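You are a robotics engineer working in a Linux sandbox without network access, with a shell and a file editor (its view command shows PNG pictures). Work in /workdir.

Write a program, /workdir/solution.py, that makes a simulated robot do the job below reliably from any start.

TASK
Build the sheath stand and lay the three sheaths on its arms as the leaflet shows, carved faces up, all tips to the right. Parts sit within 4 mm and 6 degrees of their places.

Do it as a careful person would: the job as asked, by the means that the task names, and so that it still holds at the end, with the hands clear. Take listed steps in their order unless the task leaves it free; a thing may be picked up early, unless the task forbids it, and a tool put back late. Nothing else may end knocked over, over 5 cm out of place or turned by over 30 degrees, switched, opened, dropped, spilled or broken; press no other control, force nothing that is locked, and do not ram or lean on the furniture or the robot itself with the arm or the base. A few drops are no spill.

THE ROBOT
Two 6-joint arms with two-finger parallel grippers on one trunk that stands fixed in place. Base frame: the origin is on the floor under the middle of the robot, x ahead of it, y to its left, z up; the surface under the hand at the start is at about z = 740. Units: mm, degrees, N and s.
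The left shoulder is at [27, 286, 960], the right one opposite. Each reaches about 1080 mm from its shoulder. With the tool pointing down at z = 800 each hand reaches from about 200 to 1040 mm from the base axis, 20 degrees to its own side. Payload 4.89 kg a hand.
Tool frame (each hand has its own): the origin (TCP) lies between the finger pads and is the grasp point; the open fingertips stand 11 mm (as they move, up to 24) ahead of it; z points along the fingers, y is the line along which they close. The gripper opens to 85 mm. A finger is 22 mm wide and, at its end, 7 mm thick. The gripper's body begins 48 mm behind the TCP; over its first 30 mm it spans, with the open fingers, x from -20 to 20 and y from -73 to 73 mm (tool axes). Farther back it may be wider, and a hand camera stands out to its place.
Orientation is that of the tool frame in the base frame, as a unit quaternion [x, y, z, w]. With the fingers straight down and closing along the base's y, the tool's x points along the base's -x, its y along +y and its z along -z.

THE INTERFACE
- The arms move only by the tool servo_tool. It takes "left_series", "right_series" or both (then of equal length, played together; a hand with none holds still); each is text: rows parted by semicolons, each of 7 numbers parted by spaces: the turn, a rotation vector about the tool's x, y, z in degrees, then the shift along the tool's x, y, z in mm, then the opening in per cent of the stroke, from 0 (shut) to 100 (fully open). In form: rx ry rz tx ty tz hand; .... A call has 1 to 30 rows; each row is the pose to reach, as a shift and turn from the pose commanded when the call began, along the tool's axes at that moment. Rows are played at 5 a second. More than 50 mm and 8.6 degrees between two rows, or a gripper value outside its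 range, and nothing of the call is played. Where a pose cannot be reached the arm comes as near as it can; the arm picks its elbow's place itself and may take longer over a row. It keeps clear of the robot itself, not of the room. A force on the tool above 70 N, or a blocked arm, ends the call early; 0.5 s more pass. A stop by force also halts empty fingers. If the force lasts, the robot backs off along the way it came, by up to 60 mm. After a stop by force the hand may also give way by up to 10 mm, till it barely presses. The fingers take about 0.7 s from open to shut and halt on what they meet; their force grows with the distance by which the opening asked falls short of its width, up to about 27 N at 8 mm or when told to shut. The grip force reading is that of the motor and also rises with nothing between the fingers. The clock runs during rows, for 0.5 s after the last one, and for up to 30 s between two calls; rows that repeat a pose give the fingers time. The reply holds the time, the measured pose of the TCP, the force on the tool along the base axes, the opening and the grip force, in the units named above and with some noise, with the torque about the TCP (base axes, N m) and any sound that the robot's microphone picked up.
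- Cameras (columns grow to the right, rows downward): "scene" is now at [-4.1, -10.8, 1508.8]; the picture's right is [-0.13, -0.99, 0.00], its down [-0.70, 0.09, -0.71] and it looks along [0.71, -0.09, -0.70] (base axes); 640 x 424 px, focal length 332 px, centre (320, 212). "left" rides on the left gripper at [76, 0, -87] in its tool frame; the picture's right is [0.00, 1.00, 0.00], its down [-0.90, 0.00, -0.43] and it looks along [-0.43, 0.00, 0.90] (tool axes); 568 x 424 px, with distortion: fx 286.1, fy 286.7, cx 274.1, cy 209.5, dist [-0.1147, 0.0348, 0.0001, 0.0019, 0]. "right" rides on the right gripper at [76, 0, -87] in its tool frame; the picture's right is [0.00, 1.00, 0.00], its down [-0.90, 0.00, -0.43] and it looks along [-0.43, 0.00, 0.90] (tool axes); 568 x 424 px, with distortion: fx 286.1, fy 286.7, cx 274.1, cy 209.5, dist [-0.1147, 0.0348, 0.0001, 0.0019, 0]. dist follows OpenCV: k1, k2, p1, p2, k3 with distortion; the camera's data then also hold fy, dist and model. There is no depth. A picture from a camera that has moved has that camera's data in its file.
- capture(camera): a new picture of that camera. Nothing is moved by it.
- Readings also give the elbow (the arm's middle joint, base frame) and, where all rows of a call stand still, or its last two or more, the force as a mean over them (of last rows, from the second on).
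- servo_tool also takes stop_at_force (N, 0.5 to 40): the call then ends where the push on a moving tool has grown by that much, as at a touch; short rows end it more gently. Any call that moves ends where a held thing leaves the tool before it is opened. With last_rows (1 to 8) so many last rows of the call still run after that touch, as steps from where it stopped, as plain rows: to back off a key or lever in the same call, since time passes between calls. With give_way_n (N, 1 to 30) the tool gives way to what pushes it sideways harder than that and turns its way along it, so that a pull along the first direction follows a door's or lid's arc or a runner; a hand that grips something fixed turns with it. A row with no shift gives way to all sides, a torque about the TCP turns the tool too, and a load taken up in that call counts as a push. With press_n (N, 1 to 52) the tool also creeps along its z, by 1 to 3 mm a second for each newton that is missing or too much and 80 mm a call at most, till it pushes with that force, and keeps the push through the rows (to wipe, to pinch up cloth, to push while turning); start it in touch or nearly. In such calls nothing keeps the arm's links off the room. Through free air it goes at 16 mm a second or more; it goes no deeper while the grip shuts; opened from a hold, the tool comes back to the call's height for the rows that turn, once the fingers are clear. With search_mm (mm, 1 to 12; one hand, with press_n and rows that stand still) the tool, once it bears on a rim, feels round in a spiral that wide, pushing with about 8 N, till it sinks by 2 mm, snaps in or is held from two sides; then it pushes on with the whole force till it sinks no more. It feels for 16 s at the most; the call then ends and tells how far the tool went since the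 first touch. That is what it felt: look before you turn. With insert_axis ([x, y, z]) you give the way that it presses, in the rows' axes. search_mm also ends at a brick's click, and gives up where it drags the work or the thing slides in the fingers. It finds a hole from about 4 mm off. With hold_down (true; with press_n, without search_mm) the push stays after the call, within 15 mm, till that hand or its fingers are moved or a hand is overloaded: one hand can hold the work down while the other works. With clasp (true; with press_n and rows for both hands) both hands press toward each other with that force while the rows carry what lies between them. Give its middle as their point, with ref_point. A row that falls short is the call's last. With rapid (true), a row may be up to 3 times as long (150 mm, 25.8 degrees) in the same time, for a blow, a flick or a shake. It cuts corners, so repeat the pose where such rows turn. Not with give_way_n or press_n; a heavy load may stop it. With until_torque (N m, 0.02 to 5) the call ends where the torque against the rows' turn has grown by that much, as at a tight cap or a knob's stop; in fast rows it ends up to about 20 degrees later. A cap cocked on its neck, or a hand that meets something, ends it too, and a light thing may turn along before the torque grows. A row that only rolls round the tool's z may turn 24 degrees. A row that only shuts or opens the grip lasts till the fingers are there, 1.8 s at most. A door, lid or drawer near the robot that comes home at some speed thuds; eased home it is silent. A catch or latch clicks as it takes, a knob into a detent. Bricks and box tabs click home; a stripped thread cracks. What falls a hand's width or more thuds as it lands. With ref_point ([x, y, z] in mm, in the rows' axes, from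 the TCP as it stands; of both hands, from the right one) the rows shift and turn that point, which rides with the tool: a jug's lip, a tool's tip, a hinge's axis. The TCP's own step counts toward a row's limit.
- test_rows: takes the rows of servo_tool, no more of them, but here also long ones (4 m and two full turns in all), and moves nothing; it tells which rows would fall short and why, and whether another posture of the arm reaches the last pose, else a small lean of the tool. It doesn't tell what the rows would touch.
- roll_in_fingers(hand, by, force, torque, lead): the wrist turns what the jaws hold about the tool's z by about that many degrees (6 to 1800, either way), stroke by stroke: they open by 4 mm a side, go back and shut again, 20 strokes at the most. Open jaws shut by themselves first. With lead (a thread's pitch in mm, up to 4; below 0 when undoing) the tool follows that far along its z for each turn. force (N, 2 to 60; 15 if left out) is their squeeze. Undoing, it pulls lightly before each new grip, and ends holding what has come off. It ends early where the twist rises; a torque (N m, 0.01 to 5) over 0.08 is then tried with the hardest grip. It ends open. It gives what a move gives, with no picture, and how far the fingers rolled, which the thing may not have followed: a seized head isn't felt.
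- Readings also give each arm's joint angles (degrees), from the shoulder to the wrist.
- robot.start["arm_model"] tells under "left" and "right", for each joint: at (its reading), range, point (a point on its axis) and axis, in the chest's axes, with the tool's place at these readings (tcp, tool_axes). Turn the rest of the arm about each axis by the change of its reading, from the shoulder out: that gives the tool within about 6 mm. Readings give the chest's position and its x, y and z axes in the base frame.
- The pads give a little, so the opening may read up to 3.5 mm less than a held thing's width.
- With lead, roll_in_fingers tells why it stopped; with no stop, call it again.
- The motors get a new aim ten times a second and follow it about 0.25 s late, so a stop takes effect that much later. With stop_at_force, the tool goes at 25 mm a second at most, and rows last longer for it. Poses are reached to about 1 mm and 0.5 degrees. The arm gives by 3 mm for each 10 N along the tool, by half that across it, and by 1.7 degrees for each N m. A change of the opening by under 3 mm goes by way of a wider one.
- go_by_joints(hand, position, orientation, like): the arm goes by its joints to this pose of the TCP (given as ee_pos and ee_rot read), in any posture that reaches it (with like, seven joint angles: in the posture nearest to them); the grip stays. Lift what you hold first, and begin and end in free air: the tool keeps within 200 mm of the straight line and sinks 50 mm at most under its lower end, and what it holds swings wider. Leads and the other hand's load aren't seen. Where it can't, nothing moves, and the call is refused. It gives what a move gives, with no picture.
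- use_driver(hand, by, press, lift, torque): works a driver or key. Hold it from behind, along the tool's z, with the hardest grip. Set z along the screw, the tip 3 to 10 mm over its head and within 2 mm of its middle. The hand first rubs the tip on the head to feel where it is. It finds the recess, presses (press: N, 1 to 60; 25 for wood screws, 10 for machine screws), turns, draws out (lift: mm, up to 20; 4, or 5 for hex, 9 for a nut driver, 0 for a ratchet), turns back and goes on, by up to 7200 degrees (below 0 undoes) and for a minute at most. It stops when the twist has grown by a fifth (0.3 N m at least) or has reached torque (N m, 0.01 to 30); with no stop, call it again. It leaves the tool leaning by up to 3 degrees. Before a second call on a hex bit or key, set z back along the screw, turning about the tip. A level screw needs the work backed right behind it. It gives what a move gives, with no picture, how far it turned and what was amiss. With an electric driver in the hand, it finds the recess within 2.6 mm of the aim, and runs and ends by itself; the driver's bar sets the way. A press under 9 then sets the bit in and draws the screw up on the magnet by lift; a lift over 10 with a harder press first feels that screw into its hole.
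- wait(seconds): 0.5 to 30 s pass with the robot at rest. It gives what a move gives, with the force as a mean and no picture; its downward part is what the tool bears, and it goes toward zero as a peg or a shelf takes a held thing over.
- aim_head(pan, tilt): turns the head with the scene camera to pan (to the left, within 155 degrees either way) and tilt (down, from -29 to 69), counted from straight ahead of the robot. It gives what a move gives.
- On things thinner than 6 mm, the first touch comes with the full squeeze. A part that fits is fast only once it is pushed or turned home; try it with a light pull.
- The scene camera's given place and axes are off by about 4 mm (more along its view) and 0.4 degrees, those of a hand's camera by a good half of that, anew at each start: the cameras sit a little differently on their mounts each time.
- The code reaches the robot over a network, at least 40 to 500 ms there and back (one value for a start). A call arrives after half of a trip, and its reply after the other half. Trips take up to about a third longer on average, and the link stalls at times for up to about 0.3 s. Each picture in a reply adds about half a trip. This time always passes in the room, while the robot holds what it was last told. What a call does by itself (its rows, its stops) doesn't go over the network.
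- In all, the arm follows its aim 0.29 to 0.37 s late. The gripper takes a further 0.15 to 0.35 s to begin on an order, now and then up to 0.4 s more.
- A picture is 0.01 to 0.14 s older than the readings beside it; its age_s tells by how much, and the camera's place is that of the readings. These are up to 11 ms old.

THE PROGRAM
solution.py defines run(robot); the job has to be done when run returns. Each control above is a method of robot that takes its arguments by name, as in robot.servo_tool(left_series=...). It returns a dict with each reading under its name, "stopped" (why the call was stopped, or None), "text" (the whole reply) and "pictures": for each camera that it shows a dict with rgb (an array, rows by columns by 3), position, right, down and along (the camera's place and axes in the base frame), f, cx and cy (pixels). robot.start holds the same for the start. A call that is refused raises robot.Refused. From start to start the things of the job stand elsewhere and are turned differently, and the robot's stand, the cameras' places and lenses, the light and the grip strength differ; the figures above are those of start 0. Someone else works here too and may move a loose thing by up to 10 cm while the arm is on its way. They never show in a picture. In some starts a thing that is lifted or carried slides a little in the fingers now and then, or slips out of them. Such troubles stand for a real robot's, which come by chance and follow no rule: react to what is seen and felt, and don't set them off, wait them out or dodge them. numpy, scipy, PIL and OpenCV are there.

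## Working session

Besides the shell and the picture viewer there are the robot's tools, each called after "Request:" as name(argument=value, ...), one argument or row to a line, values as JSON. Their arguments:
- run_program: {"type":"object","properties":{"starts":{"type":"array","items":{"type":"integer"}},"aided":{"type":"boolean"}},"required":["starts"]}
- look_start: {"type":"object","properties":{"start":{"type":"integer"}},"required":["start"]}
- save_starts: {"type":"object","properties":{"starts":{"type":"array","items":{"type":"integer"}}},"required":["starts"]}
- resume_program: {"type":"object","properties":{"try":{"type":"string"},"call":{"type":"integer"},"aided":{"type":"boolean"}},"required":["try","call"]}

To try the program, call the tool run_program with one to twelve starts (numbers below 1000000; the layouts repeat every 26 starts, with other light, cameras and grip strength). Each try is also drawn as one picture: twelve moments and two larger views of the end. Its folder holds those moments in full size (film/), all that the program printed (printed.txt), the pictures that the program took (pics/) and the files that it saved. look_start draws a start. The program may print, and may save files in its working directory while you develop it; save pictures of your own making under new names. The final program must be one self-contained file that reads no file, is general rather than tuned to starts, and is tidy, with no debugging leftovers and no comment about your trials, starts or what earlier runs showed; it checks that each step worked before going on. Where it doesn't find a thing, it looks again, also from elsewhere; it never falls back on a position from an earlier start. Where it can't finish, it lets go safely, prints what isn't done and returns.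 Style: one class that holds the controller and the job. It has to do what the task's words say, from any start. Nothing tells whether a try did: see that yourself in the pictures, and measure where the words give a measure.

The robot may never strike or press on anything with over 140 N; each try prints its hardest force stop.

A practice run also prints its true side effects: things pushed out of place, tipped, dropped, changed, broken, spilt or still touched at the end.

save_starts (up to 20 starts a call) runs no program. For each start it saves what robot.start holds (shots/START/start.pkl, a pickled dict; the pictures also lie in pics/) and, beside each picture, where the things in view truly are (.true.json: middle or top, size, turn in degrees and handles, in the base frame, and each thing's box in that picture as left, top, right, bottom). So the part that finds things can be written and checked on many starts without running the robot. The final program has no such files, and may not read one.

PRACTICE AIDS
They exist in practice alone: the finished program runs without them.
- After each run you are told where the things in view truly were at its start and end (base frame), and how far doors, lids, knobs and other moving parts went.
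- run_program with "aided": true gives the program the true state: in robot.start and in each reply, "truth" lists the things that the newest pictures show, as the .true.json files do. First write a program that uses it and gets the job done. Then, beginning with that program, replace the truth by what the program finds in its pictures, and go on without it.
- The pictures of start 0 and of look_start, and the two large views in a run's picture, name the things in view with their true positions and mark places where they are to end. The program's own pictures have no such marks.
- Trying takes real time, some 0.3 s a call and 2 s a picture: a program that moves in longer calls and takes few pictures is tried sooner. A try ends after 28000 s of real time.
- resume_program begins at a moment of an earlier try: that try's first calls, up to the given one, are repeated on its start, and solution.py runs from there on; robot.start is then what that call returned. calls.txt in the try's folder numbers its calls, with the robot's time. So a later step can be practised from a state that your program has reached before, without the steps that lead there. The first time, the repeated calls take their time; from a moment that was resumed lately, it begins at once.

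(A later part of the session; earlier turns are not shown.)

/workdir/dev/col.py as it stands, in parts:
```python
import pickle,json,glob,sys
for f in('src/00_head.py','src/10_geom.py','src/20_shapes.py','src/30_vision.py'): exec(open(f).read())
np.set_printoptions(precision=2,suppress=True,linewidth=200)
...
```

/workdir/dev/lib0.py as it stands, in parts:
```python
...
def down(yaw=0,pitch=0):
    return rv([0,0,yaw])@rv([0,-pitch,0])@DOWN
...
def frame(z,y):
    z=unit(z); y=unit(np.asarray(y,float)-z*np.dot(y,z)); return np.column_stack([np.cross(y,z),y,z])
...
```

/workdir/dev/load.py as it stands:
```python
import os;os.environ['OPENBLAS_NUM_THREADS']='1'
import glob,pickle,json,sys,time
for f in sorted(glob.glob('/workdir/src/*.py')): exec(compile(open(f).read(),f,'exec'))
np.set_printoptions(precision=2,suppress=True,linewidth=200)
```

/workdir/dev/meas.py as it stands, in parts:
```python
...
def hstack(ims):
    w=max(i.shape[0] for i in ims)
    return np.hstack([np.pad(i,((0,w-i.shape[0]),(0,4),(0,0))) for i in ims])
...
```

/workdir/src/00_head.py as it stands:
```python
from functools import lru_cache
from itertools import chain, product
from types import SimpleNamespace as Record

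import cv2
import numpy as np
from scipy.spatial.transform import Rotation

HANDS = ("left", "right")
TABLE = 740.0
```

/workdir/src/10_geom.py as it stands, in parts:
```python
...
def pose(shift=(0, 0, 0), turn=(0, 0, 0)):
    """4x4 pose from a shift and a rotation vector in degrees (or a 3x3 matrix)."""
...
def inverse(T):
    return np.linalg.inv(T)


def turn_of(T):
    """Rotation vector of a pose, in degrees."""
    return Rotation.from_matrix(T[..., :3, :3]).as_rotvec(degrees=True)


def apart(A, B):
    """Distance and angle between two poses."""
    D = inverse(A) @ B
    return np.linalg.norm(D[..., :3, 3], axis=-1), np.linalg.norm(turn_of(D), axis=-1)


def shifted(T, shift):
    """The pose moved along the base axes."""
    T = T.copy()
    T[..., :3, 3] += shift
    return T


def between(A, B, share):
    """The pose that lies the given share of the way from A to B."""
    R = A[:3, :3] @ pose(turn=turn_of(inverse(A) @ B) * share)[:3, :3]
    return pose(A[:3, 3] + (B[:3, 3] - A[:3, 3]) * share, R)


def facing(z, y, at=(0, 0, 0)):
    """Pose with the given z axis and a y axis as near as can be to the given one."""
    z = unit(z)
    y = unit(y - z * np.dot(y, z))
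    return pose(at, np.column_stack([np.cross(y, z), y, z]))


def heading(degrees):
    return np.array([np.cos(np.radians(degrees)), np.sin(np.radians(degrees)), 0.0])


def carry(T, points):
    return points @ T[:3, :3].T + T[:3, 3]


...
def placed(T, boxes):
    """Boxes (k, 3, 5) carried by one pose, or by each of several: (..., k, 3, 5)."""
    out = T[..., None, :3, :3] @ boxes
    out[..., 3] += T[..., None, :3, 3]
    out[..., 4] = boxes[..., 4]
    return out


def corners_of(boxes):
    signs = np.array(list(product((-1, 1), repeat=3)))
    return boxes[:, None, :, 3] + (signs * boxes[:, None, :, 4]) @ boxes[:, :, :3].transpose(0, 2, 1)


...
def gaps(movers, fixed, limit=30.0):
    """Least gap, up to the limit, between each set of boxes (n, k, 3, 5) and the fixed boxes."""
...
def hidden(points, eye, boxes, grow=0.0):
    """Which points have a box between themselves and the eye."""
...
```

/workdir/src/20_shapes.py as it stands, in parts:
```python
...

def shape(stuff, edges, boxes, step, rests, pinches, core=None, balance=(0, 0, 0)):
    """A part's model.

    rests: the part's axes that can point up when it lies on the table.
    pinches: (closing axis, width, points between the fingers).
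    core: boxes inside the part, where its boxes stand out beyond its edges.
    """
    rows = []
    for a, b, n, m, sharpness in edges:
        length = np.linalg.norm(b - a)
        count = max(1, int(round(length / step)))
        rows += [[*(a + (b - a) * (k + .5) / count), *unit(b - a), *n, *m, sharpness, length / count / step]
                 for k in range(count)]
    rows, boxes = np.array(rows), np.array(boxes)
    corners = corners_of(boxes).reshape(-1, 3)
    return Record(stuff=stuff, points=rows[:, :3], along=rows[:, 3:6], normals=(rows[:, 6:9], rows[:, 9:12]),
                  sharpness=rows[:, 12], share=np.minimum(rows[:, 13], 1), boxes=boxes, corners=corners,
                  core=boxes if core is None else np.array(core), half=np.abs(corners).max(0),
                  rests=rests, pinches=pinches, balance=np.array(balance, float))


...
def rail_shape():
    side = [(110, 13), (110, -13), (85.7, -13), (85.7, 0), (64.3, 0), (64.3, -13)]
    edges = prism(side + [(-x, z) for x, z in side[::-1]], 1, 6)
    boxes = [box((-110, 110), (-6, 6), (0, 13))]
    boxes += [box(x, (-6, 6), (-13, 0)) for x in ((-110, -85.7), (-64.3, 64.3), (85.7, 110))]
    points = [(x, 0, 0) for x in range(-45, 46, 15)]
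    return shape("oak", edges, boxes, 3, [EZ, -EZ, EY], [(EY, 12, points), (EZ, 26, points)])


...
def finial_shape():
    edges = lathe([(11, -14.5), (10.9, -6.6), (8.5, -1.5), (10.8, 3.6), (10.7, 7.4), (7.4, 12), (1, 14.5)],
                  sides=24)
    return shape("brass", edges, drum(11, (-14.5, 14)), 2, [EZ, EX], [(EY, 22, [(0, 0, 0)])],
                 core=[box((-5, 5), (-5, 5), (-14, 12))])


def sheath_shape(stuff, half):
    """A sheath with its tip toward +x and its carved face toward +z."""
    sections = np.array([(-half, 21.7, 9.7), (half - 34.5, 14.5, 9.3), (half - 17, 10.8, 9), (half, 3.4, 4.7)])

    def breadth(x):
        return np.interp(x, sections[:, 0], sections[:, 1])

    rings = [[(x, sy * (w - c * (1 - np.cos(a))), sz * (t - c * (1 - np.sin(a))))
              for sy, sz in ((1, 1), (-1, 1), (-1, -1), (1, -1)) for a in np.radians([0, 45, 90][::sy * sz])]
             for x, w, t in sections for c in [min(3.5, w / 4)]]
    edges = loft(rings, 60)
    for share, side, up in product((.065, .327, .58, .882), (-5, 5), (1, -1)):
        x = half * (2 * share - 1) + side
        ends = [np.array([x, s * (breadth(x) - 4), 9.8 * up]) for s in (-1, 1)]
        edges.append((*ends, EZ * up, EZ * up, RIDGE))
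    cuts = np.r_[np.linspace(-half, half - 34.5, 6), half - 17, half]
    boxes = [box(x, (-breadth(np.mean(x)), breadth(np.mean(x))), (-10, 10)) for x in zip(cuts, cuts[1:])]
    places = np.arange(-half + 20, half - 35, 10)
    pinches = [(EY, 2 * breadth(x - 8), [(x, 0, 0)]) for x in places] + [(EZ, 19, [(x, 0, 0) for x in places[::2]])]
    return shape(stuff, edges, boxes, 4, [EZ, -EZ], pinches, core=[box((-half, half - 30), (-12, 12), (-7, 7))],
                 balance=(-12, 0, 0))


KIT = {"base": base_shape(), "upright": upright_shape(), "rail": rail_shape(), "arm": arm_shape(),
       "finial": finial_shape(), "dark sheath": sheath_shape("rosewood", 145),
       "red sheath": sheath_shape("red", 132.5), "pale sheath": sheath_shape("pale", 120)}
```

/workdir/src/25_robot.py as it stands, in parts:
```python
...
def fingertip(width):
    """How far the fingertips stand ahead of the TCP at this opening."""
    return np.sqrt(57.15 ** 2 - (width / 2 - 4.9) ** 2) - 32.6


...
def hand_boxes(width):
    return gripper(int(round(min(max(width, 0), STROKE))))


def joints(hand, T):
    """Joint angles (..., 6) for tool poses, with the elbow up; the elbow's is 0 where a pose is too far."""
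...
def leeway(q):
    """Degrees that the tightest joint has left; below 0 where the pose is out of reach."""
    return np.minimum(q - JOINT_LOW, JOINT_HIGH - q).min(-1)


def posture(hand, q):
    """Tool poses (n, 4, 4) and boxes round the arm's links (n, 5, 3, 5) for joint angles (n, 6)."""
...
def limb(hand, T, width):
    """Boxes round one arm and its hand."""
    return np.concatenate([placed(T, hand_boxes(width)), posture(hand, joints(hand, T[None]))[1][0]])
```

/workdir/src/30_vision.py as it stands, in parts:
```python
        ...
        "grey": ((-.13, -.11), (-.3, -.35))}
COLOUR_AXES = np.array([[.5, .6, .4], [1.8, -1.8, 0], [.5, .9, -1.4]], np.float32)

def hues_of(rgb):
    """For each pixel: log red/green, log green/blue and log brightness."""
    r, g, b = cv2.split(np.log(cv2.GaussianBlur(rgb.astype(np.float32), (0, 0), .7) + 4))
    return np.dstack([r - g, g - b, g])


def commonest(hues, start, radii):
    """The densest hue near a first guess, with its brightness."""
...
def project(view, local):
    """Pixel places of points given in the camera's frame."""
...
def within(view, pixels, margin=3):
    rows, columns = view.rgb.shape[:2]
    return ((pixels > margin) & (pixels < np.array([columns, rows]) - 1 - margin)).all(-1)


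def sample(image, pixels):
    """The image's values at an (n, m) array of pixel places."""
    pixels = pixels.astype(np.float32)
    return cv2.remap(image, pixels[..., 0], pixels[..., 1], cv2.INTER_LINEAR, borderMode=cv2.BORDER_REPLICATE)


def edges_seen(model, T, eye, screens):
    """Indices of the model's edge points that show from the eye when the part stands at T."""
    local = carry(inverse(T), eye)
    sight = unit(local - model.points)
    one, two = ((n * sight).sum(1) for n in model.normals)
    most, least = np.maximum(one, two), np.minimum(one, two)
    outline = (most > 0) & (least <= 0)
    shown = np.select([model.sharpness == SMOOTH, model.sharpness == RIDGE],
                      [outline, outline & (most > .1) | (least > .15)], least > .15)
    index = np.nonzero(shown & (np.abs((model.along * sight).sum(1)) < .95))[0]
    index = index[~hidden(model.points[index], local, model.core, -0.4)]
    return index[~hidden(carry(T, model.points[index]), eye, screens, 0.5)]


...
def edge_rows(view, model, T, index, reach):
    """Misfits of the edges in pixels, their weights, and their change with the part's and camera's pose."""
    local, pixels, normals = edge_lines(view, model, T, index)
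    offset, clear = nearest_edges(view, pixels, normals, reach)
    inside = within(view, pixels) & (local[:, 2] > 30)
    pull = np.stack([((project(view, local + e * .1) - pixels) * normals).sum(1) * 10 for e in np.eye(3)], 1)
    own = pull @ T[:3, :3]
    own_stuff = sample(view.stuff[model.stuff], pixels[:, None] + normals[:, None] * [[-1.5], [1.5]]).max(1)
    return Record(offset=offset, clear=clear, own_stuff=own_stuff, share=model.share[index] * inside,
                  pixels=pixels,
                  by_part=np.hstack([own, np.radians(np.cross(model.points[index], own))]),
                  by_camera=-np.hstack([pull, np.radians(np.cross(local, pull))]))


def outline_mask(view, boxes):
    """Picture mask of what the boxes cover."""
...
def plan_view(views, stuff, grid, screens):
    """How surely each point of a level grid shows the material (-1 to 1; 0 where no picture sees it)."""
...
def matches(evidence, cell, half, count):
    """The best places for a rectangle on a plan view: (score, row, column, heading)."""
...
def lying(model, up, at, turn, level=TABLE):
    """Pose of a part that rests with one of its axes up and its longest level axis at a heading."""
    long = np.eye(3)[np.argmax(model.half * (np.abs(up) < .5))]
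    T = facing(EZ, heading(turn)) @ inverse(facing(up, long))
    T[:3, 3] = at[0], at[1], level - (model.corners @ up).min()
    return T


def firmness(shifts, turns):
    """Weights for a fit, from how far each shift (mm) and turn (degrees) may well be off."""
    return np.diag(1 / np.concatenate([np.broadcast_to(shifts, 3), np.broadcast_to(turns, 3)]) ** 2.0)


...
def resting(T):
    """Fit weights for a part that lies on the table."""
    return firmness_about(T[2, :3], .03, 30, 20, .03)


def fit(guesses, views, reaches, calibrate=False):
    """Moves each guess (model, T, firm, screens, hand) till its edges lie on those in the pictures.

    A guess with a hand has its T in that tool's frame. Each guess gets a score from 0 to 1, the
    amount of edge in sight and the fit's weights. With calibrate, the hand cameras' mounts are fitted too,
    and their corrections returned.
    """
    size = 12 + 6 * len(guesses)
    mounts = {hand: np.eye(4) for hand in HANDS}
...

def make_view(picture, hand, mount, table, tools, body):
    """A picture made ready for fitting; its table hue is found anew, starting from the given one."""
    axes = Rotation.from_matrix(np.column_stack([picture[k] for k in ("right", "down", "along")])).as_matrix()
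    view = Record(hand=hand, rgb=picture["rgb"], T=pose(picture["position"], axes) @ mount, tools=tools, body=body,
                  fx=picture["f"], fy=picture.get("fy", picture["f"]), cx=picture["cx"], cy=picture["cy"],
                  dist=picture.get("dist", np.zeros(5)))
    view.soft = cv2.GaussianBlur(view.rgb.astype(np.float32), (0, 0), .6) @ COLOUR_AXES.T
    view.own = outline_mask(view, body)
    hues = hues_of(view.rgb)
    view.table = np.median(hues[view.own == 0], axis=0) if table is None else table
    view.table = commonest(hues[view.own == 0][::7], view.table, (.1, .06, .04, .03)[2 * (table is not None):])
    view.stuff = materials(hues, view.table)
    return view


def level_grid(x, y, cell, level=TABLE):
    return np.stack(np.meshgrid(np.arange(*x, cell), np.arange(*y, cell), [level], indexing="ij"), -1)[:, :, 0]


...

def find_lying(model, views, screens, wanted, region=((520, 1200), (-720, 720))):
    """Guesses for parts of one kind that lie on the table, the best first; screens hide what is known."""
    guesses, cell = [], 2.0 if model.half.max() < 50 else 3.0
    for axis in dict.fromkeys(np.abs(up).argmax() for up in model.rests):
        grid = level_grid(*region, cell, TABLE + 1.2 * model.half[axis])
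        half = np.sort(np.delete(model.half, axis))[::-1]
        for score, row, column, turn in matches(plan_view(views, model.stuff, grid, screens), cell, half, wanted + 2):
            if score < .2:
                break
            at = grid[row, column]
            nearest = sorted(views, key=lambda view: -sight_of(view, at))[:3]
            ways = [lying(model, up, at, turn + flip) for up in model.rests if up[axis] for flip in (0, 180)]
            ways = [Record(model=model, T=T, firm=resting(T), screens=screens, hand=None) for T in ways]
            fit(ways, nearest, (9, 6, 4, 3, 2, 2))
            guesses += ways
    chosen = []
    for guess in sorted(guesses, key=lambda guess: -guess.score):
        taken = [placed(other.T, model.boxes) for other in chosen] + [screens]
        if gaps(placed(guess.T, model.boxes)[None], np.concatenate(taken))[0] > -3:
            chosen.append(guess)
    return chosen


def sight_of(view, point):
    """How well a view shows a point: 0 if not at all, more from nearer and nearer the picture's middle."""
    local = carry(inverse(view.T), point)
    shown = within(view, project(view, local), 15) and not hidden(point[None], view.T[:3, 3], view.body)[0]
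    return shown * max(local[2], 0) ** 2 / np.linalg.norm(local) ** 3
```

View /workdir/v/a.png

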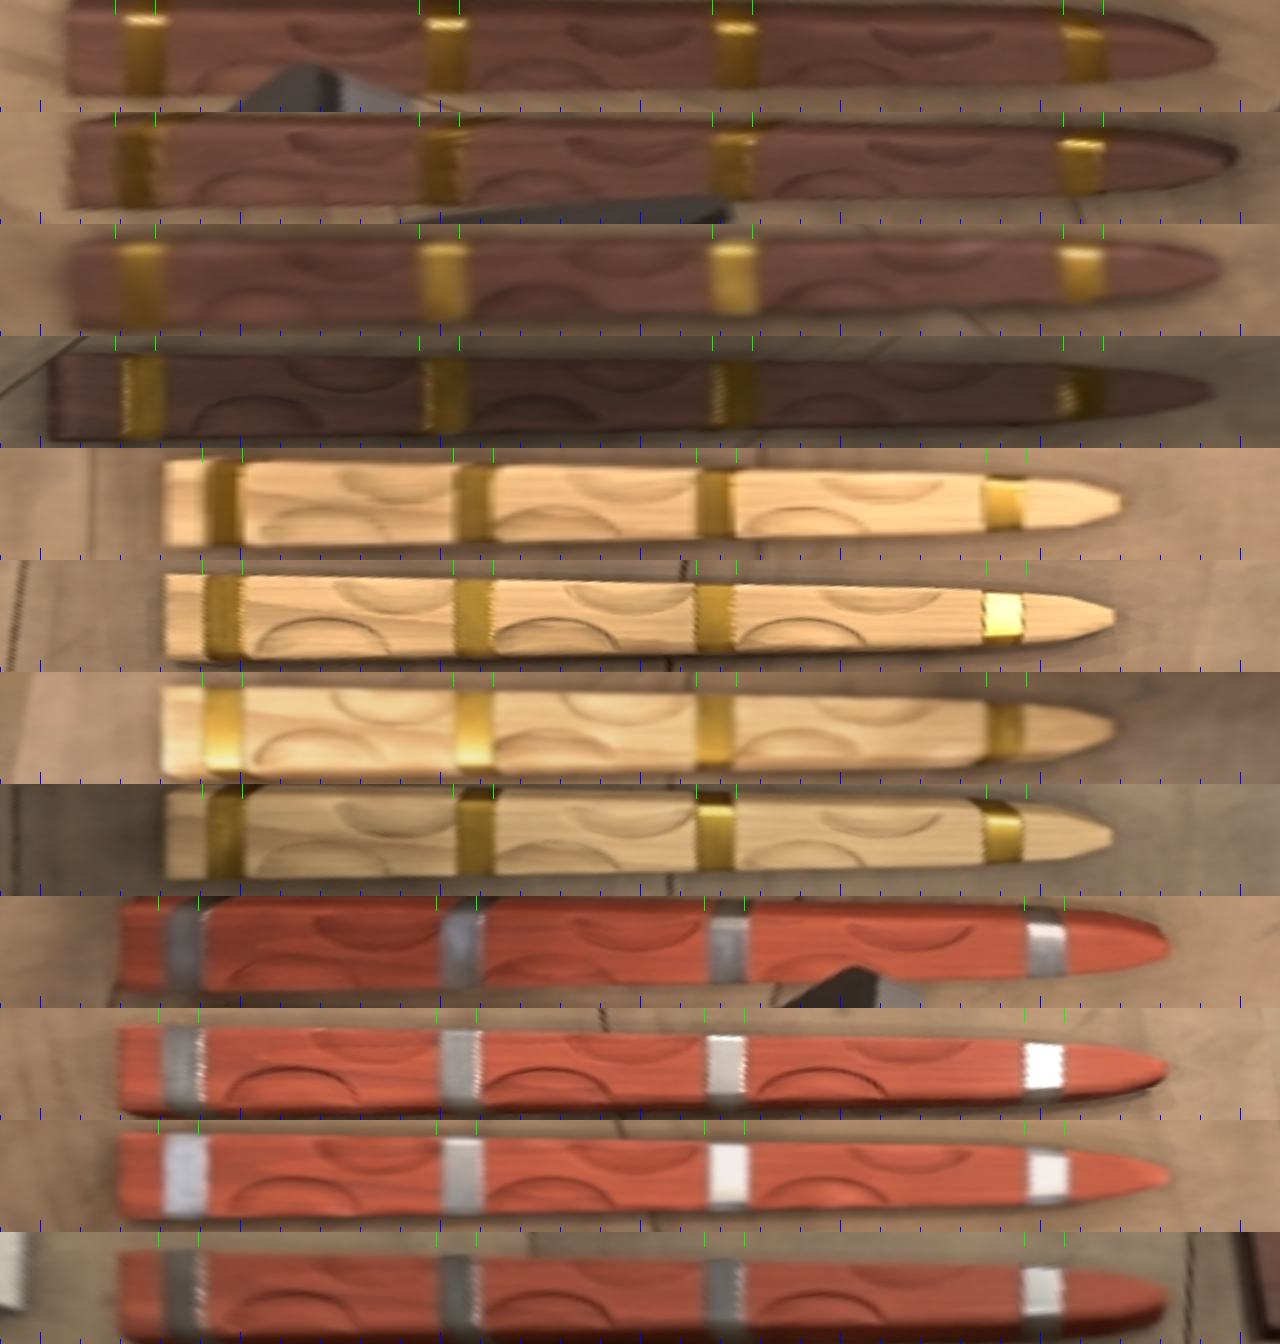

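View /workdir/v/b.png

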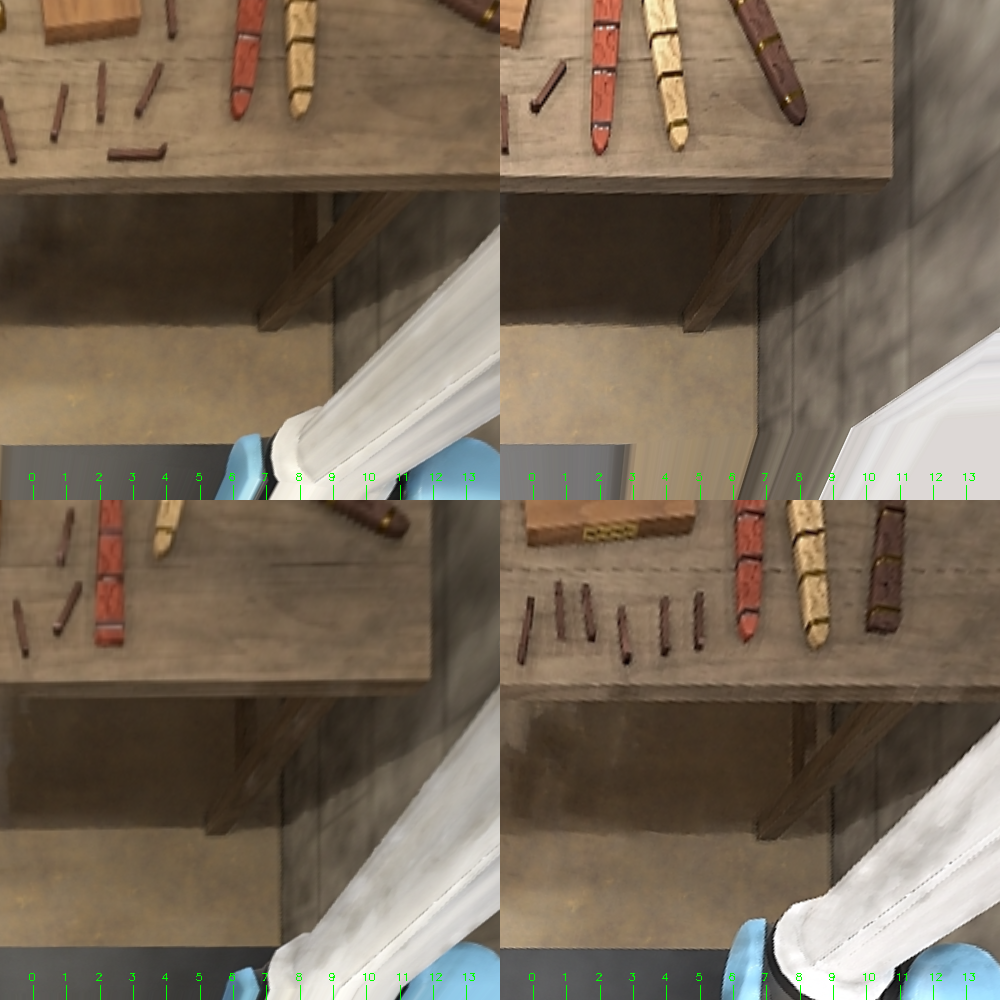

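```bash
cd /workdir && python3 - <<'E'
import re
p='src/20_shapes.py';s=open(p).read()
s=s.replace("(.065, .327, .58, .882)","(.069, .33, .582, .881)")
s=s.replace('''def shape(stuff, edges, boxes, step, rests, pinches, core=None, balance=(0, 0, 0)):''','''def shape(stuff, edges, boxes, step, rests, pinches, core=None, balance=(0, 0, 0), folds=1):''')
s=s.replace('''    core: boxes inside the part, where its boxes stand out beyond its edges.
''','''    core: boxes inside the part, where its boxes stand out beyond its edges.
    folds: in how many ways it can be turned about its z and stay the same.
''')
s=s.replace('''rests=rests, pinches=pinches, balance=np.array(balance, float))''','''rests=rests, pinches=pinches, balance=np.array(balance, float),
                  twins=np.array([pose(turn=EZ * 360 * k / folds) for k in range(folds)]))''')
s=s.replace('''[(EY, 12, points), (EZ, 26, points)])''','''[(EY, 12, points), (EZ, 26, points)], folds=2)''')
s=s.replace('''core=[box((-5, 5), (-5, 5), (-14, 12))])''','''core=[box((-5, 5), (-5, 5), (-14, 12))], folds=12)''')
open(p,'w').write(s)

p='src/30_vision.py';s=open(p).read()
s=s.replace('''def edges_seen(model, T, eye, screens):
    """Indices of the model's edge points that show from the eye when the part stands at T."""
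    local = carry(inverse(T), eye)''','''def edges_seen(model, T, eye, screens):
    """Indices of the edge points that show from the eye when the part stands at T, and how much would unscreened."""
    local = carry(inverse(T), eye)''')
s=s.replace('''    return index[~hidden(carry(T, model.points[index]), eye, screens, 0.5)]''','''    return index[~hidden(carry(T, model.points[index]), eye, screens, 0.5)], model.share[index].sum()''')
a=s.index('def fit(');b=s.index('def make_view')
s=s[:a]+'''def fit(guesses, views, reaches, loose_mounts=None):
    """Moves each guess (model, T, firm, screens, hand) till its edges lie on those in the pictures.

    A guess with a hand has its T in that tool's frame. Each guess gets a score from 0 to 1, and the
    share of it that the best view shows. With loose_mounts (fit weights), the mounts of the hand
    cameras are fitted too, and their corrections returned.
    """
    size = 12 + 6 * len(guesses)
    mounts = {hand: np.eye(4) for hand in HANDS}
    firsts = [guess.T for guess in guesses]
    for round_, reach in enumerate((*reaches, reaches[-1])):
        normal, pull = np.zeros((size, size)), np.zeros(size)
        blocks = [(mounts[hand], np.eye(4), firmness(1e-3, 1e-4) if loose_mounts is None else loose_mounts)
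                  for hand in HANDS]
        blocks += [(guess.T, first, guess.firm) for guess, first in zip(guesses, firsts)]
        for k, (now, first, firm) in enumerate(blocks):
            back = inverse(now) @ first
            normal[6 * k:6 * k + 6, 6 * k:6 * k + 6] = firm
            pull[6 * k:6 * k + 6] = firm @ np.r_[back[:3, 3], turn_of(back)]
        for k, guess in enumerate(guesses):
            agreeing, seen, guess.sight = 0.0, 3.0, 0.0
            if round_ % 3 == 0:
                guess.shown = {}
            for n, view in enumerate(views):
                eye = view.T @ mounts[view.hand]
                T = view.tools[guess.hand] @ guess.T if guess.hand else guess.T
                if n not in guess.shown:
                    guess.shown[n] = edges_seen(guess.model, T, eye[:3, 3], np.concatenate([guess.screens, view.body]))
                index, whole = guess.shown[n]
                if len(index) < 4:
                    continue
                rows = edge_rows(view, guess.model, inverse(eye) @ T, index, reach)
                weight = rows.clear * rows.share / (1 + (rows.offset * 3.5 / reach) ** 2) ** 2
                change = np.hstack([rows.by_camera, rows.by_part])
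                slots = np.r_[np.arange(6) + 6 * HANDS.index(view.hand), np.arange(6) + 12 + 6 * k]
                normal[np.ix_(slots, slots)] += change.T @ (change * weight[:, None])
                pull[slots] += change.T @ (weight * rows.offset)
                agreeing += rows.share @ (rows.clear * np.exp(-rows.misfit ** 2) * (.5 + .5 * rows.own_stuff))
                seen += rows.share.sum()
                guess.sight = max(guess.sight, rows.share.sum() / whole)
            guess.score = agreeing / seen
        if round_ < len(reaches):
            steps = [pose(step[:3], step[3:]) for step in np.linalg.solve(normal, pull).reshape(-1, 6)]
            mounts = {hand: mounts[hand] @ step for hand, step in zip(HANDS, steps)}
            for guess, step in zip(guesses, steps[2:]):
                guess.T = guess.T @ step
    return mounts


'''+s[b:]
s=s.replace('''    return Record(offset=offset, clear=clear, own_stuff=own_stuff, share=model.share[index] * inside,
                  pixels=pixels,
''','''    return Record(offset=offset, clear=clear, own_stuff=own_stuff, share=model.share[index] * inside,
                  misfit=offset / np.hypot(1.1, .5 * view.fx / np.maximum(local[:, 2], 30)),
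''')
s=s.replace('''    inside = within(view, pixels) & (local[:, 2] > 30)
    pull''','''    inside = within(view, pixels) & (local[:, 2] > 30) & (local[:, 2] < FAR)
    pull''')
s=s.replace('''COLOUR_AXES =''','''FAR = 560.0                         # what is farther from a camera is too small to judge
COLOUR_AXES =''')
s=s.replace('''    view.own = outline_mask(view, body)
    hues = hues_of(view.rgb)
    view.table = np.median(hues[view.own == 0], axis=0) if table is None else table
    view.table = commonest(hues[view.own == 0][::7], view.table, (.1, .06, .04, .03)[2 * (table is not None):])
''','''    hues = hues_of(view.rgb)
    local = carry(inverse(view.T), level_grid((680, 1060), (-540, 540), 5.0))
    pixels = project(view, local)
    on_table = sample(hues, pixels)[within(view, pixels) & (local[..., 2] > 30)]
    view.table = (commonest(on_table, np.median(on_table, axis=0), (.1, .06, .04, .03)) if table is None
                  else commonest(on_table, table, (.04, .03)))
''')
a=s.index('def find_lying');b=s.index('def sight_of')
s=s[:a]+'''def find_lying(model, views, screens, wanted, rests, region):
    """Guesses for parts of one kind that lie on the table, the best first; screens hide what is known."""
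    guesses, cell = [], 2.0 if model.half.max() < 50 else 3.0
    for axis in dict.fromkeys(np.abs(up).argmax() for up in rests):
        grid = level_grid(*region, cell, TABLE + 1.2 * model.half[axis])
        half = np.sort(np.delete(model.half, axis))[::-1]
        for score, row, column, turn in matches(plan_view(views, model.stuff, grid, screens), cell, half, wanted + 2):
            if score < .2:
                break
            at = grid[row, column]
            turns = turn + np.arange(0, 360, 180 if half[0] > 1.5 * half[1] or axis == 2 else 30)
            ways = [lying(model, up, at + heading(way) * slide, way) for up in rests if up[axis] for way in turns
                    for slide in ((0,) if half[0] < 115 else (-9, 0, 9))]
            ways = [Record(model=model, T=T, firm=resting(T), screens=screens, hand=None) for T in ways]
            fit(ways, sorted(views, key=lambda view: -sight_of(view, at))[:3], SEEK)
            guesses += ways
    chosen = []
    for guess in sorted(guesses, key=lambda guess: -guess.score):
        taken = [placed(other.T, model.boxes) for other in chosen] + [screens]
        if guess.sight > .3 and gaps(placed(guess.T, model.boxes)[None], np.concatenate(taken))[0] > -3:
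            chosen.append(guess)
    return chosen[:wanted]


'''+s[b:]
s=s.replace('''COLOUR_AXES =''','''SEEK = (9, 7, 5, 4, 3, 2)           # how far, in pixels, each round of a fit looks for an edge
COLOUR_AXES =''',1)
open(p,'w').write(s)
p='src/00_head.py';s=open(p).read()
s=s.replace("from scipy.spatial.transform","from scipy.sparse.csgraph import dijkstra\nfrom scipy.spatial.transform")
s=s.replace('''TABLE = 740.0''','''OTHER = {"left": "right", "right": "left"}
TABLE = 740.0''')
open(p,'w').write(s)
E
cat > src/35_grips.py <<'E'


# ---------------------------------------------------------------- grips and paths

DEPTH = 12.0                        # how far the fingertips reach past the point that they pinch
PLAY = 12.0                         # how much wider than a part the fingers open
STANDOFF = 60.0                     # how far behind its grip a hand stops to look


def backed(tools, distance):
    """Tool poses moved back along their own z."""
    return shifted(tools, -tools[..., :3, 2] * np.asarray(distance)[..., None])


def hands_at(tools, widths):
    """Boxes (n, k, 3, 5) round a hand at each of the poses and openings."""
    return placed(tools, np.array([hand_boxes(width) for width in widths]))


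def lowest(boxes):
    return (boxes[..., 2, 3] - (np.abs(boxes[..., 2, :3]) * boxes[..., 4]).sum(-1)).min(-1)


def subset(grips, index):
    return Record(tools=grips.tools[index], widths=grips.widths[index], costs=grips.costs[index])


@lru_cache(maxsize=None)
def grips_of(name):
    """Every way to pinch a part: the tool's poses in its frame, the widths, and how poor each grip is."""
    model, found = KIT[name], []
    for axis, width, points in model.pinches:
        for point, side, turn in product(points, (1, -1), range(0, 360, 10)):
            z = pose(turn=axis * turn)[:3, :3] @ np.roll(axis, 1)
            found.append((facing(z, axis * side, point + z * (DEPTH - fingertip(width))), width,
                          (np.linalg.norm(point - model.balance) / 40) ** 2))
    grips = Record(**{key: np.array(column) for key, column in zip(("tools", "widths", "costs"), zip(*found))})
    opened, shut = hands_at(grips.tools, grips.widths + PLAY), hands_at(grips.tools, grips.widths)
    grips = subset(grips, (gaps(opened, model.boxes, 3) > 2) & (gaps(shut[:, 4:], model.boxes, 3) > 0))
    count = len(model.twins) if len(model.twins) > 2 else 1
    return Record(tools=(model.twins[:count, None] @ grips.tools).reshape(-1, 4, 4),
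                  widths=np.tile(grips.widths, count), costs=np.tile(grips.costs, count))


def grips_from_above(name, T):
    """The grips on a part at T that come from above, each drawn back till its fingertips clear the table."""
    grips = grips_of(name)
    grips = subset(grips, (T @ grips.tools)[:, 2, 2] < -.6)
    tools = T @ grips.tools
    back = np.maximum(TABLE + 1.5 - lowest(hands_at(tools, grips.widths)[:, :4]), 0) / -tools[:, 2, 2]
    grips.tools, grips.costs = backed(grips.tools, back), grips.costs + (back / 9) ** 2
    return subset(grips, back < DEPTH + 2)


def room_at(hand, tools, widths, fixed, limit=20.0):
    """Gap between an arm and the fixed boxes or the table at each tool pose, less a margin for its bulky parts."""
    q = joints(hand, tools)
    hands, links = hands_at(tools, widths), posture(hand, q)[1]
    return np.min([gaps(hands[:, :4], fixed, limit), gaps(hands[:, 4:], fixed, limit + 2) - 2,
                   gaps(links, fixed, limit + 8) - 8, lowest(np.hstack([hands[:, 4:], links])) - TABLE - 5,
                   np.where((leeway(q) > 0) & (lowest(hands[:, :4]) > TABLE), limit, -99)], axis=0)


def strain(hand, tools, widths, way, fixed, costs, enough=40):
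    """The costs plus a charge for each tight place; infinite where there is no room.

    At each pose the hand has to come or go along its fingers while they are open, and along the
    shifts of the way while they are shut. Only the most promising poses are examined.
    """
    ends = [tools, backed(tools, STANDOFF), shifted(tools, way[-1])]
    slack = np.min([leeway(joints(hand, end)) for end in ends], axis=0)
    costs = np.where(slack > 2, costs + 8 / np.maximum(slack, 1), np.inf)
    order = np.argsort(costs)[:np.isfinite(costs).sum()]
    result = np.full(len(costs), np.inf)
    for start in range(0, min(len(order), 6000), 150):
        index, gap = order[start:start + 150], 20.0
        for shift, back, extra in ([(0, b, PLAY) for b in (0, 20, 40, STANDOFF)] + [(s, 0, 0) for s in (0, *way)]):
            if len(index):
                poses = backed(shifted(tools[index], shift), back)
                gap = np.minimum(gap, room_at(hand, poses, widths[index] + extra, fixed))
                index, gap = index[gap > 1], gap[gap > 1]
        result[index] = costs[index] + 10 / (gap + 1)
        if np.isfinite(result).sum() >= enough:
            break
    return result


def effort(a, b):
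    """Rough seconds that an arm needs between two sets of joint angles."""
    return np.linalg.norm((a - b) * (1.6, 1.6, 1.2, 1, 1, .8), axis=-1) / 40


def sweep(hand, a, b, mm, degrees):
    """Tool poses from one set of joint angles to another, in steps no longer than those given."""
    probe = posture(hand, np.linspace(a, b, 13))[0]
    far, turn = apart(probe[:-1], probe[1:])
    count = max(int(np.ceil(12 * max(far.max() / mm, turn.max() / degrees))), 1)
    return posture(hand, np.linspace(a, b, count + 1))[0]


def straight(A, B, mm=40.0, degrees=7.5):
    """Tool poses along the straight line from A to B, without A."""
    far, turn = apart(A, B)
    count = max(int(np.ceil(max(far / mm, turn / degrees))), 1)
    return [between(A, B, (k + 1) / count) for k in range(count)]


def route(hand, start, goal, width, load, fixed):
    """Tool poses of a free way from start to goal for a hand with a load (boxes in its frame), or None."""
    def room(tools):
        gap = room_at(hand, tools, np.full(len(tools), width), fixed)
        if len(load):
            loads = placed(tools, load)
            gap = np.min([gap, gaps(loads, fixed, 20), lowest(loads) - TABLE], axis=0)
        return np.minimum(gap, np.maximum(lowest(placed(tools, hand_boxes(width)[:4])) - TABLE - 15, 1))

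    def free(a, b):
        tools = sweep(hand, a, b, 12, 4)
        ways = [np.add(*apart(end, tools)) for end in (start, goal)]
        needed = np.minimum(15, np.min([gap - 1 + way / 8 for gap, way in zip(end_gaps, ways)], axis=0))
        return (room(tools) >= needed).all()

    end_gaps = np.minimum(room(np.array([start, goal])), 10)
    side = MIRROR[hand][1, 1]
    stops = [start, goal]
    stops += [shifted(backed(end, back), shift) for end in (start, goal) for back in (0, 70)
              for shift in ((0, 0, 0), (0, 0, 50), (0, 0, 130), (0, 0, 240), (-70, 0, 40), (-30, 120 * side, 90))]
    stops += [shifted(between(start, goal, .5), (x, 0, z)) for x in (0, -90) for z in (80, 200)]
    stops += [pose((620, y * side, 1080), end[:3, :3]) for y in (150, 400) for end in (start, goal, PARKED[hand])]
    q = joints(hand, np.array(stops))
    q = q[(leeway(q) > 1) & (room(np.array(stops)) > 5) | (np.arange(len(q)) < 2)]
    lengths, known = effort(q[:, None], q) + .3, set()
    for _ in range(80):
        before = dijkstra(lengths, indices=1, return_predecessors=True)[1]
        if before[0] < 0:
            return None
        path = [0]
        while path[-1] != 1:
            path.append(before[path[-1]])
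        for i, j in zip(path, path[1:]):
            if (i, j) not in known and not free(q[i], q[j]):
                lengths[i, j] = lengths[j, i] = np.inf
                break
            known.add((i, j))
        else:
            return [T for i, j in zip(path, path[1:]) for T in sweep(hand, q[i], q[j], 42, 7.6)[1:]]
    return None


def camera_at(place, turn=0.0, pitch=0.0):
    """Tool pose that has its camera at the place, turned about the vertical and pitched forward from straight down."""
    T = pose(turn=EZ * turn) @ pose(turn=-EY * pitch) @ facing(-EZ, EY)
    return shifted(T, place - carry(T, CAMERA[:3, 3]))


PARKED = {hand: MIRROR[hand] @ camera_at((480, 380, 1160), 0, 5) @ MIRROR[hand] for hand in HANDS}
E
cat > dev/t.py <<'E'
exec(open('dev/load.py').read())
for n in KIT:
    t=time.time();g=grips_of(n);print(n,len(g.tools),round(time.time()-t,2))
for h in HANDS:
    print(PARKED[h],joints(h,PARKED[h]));B=corners_of(limb(h,PARKED[h],85)).reshape(-1,3);print(B.min(0),B.max(0))
E
python3 dev/t.py
```

```text
base 0 0.04
upright 436 0.39
rail 570 0.25
arm 578 0.17
finial 864 0.02
dark sheath 1208 0.72
red sheath 1072 0.57
pale sheath 992 0.45
[[  -1.      0.      0.09  563.29]
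 [   0.      1.      0.    380.  ]
 [  -0.09    0.     -1.   1079.95]
 [   0.      0.      0.      1.  ]] [-11.34  -2.7  103.29 105.49  89.02 -11.29]
[-37.39 204.7  957.41] [ 617.44  554.45 1452.2 ]
[[  -1.      0.      0.09  563.29]
 [   0.      1.      0.   -380.  ]
 [  -0.09    0.     -1.   1079.95]
 [   0.      0.      0.      1.  ]] [-11.34  -2.7  103.29 105.49  89.02 -11.29]
[ -37.39 -554.45  957.41] [ 617.44 -204.7  1452.2 ]
```

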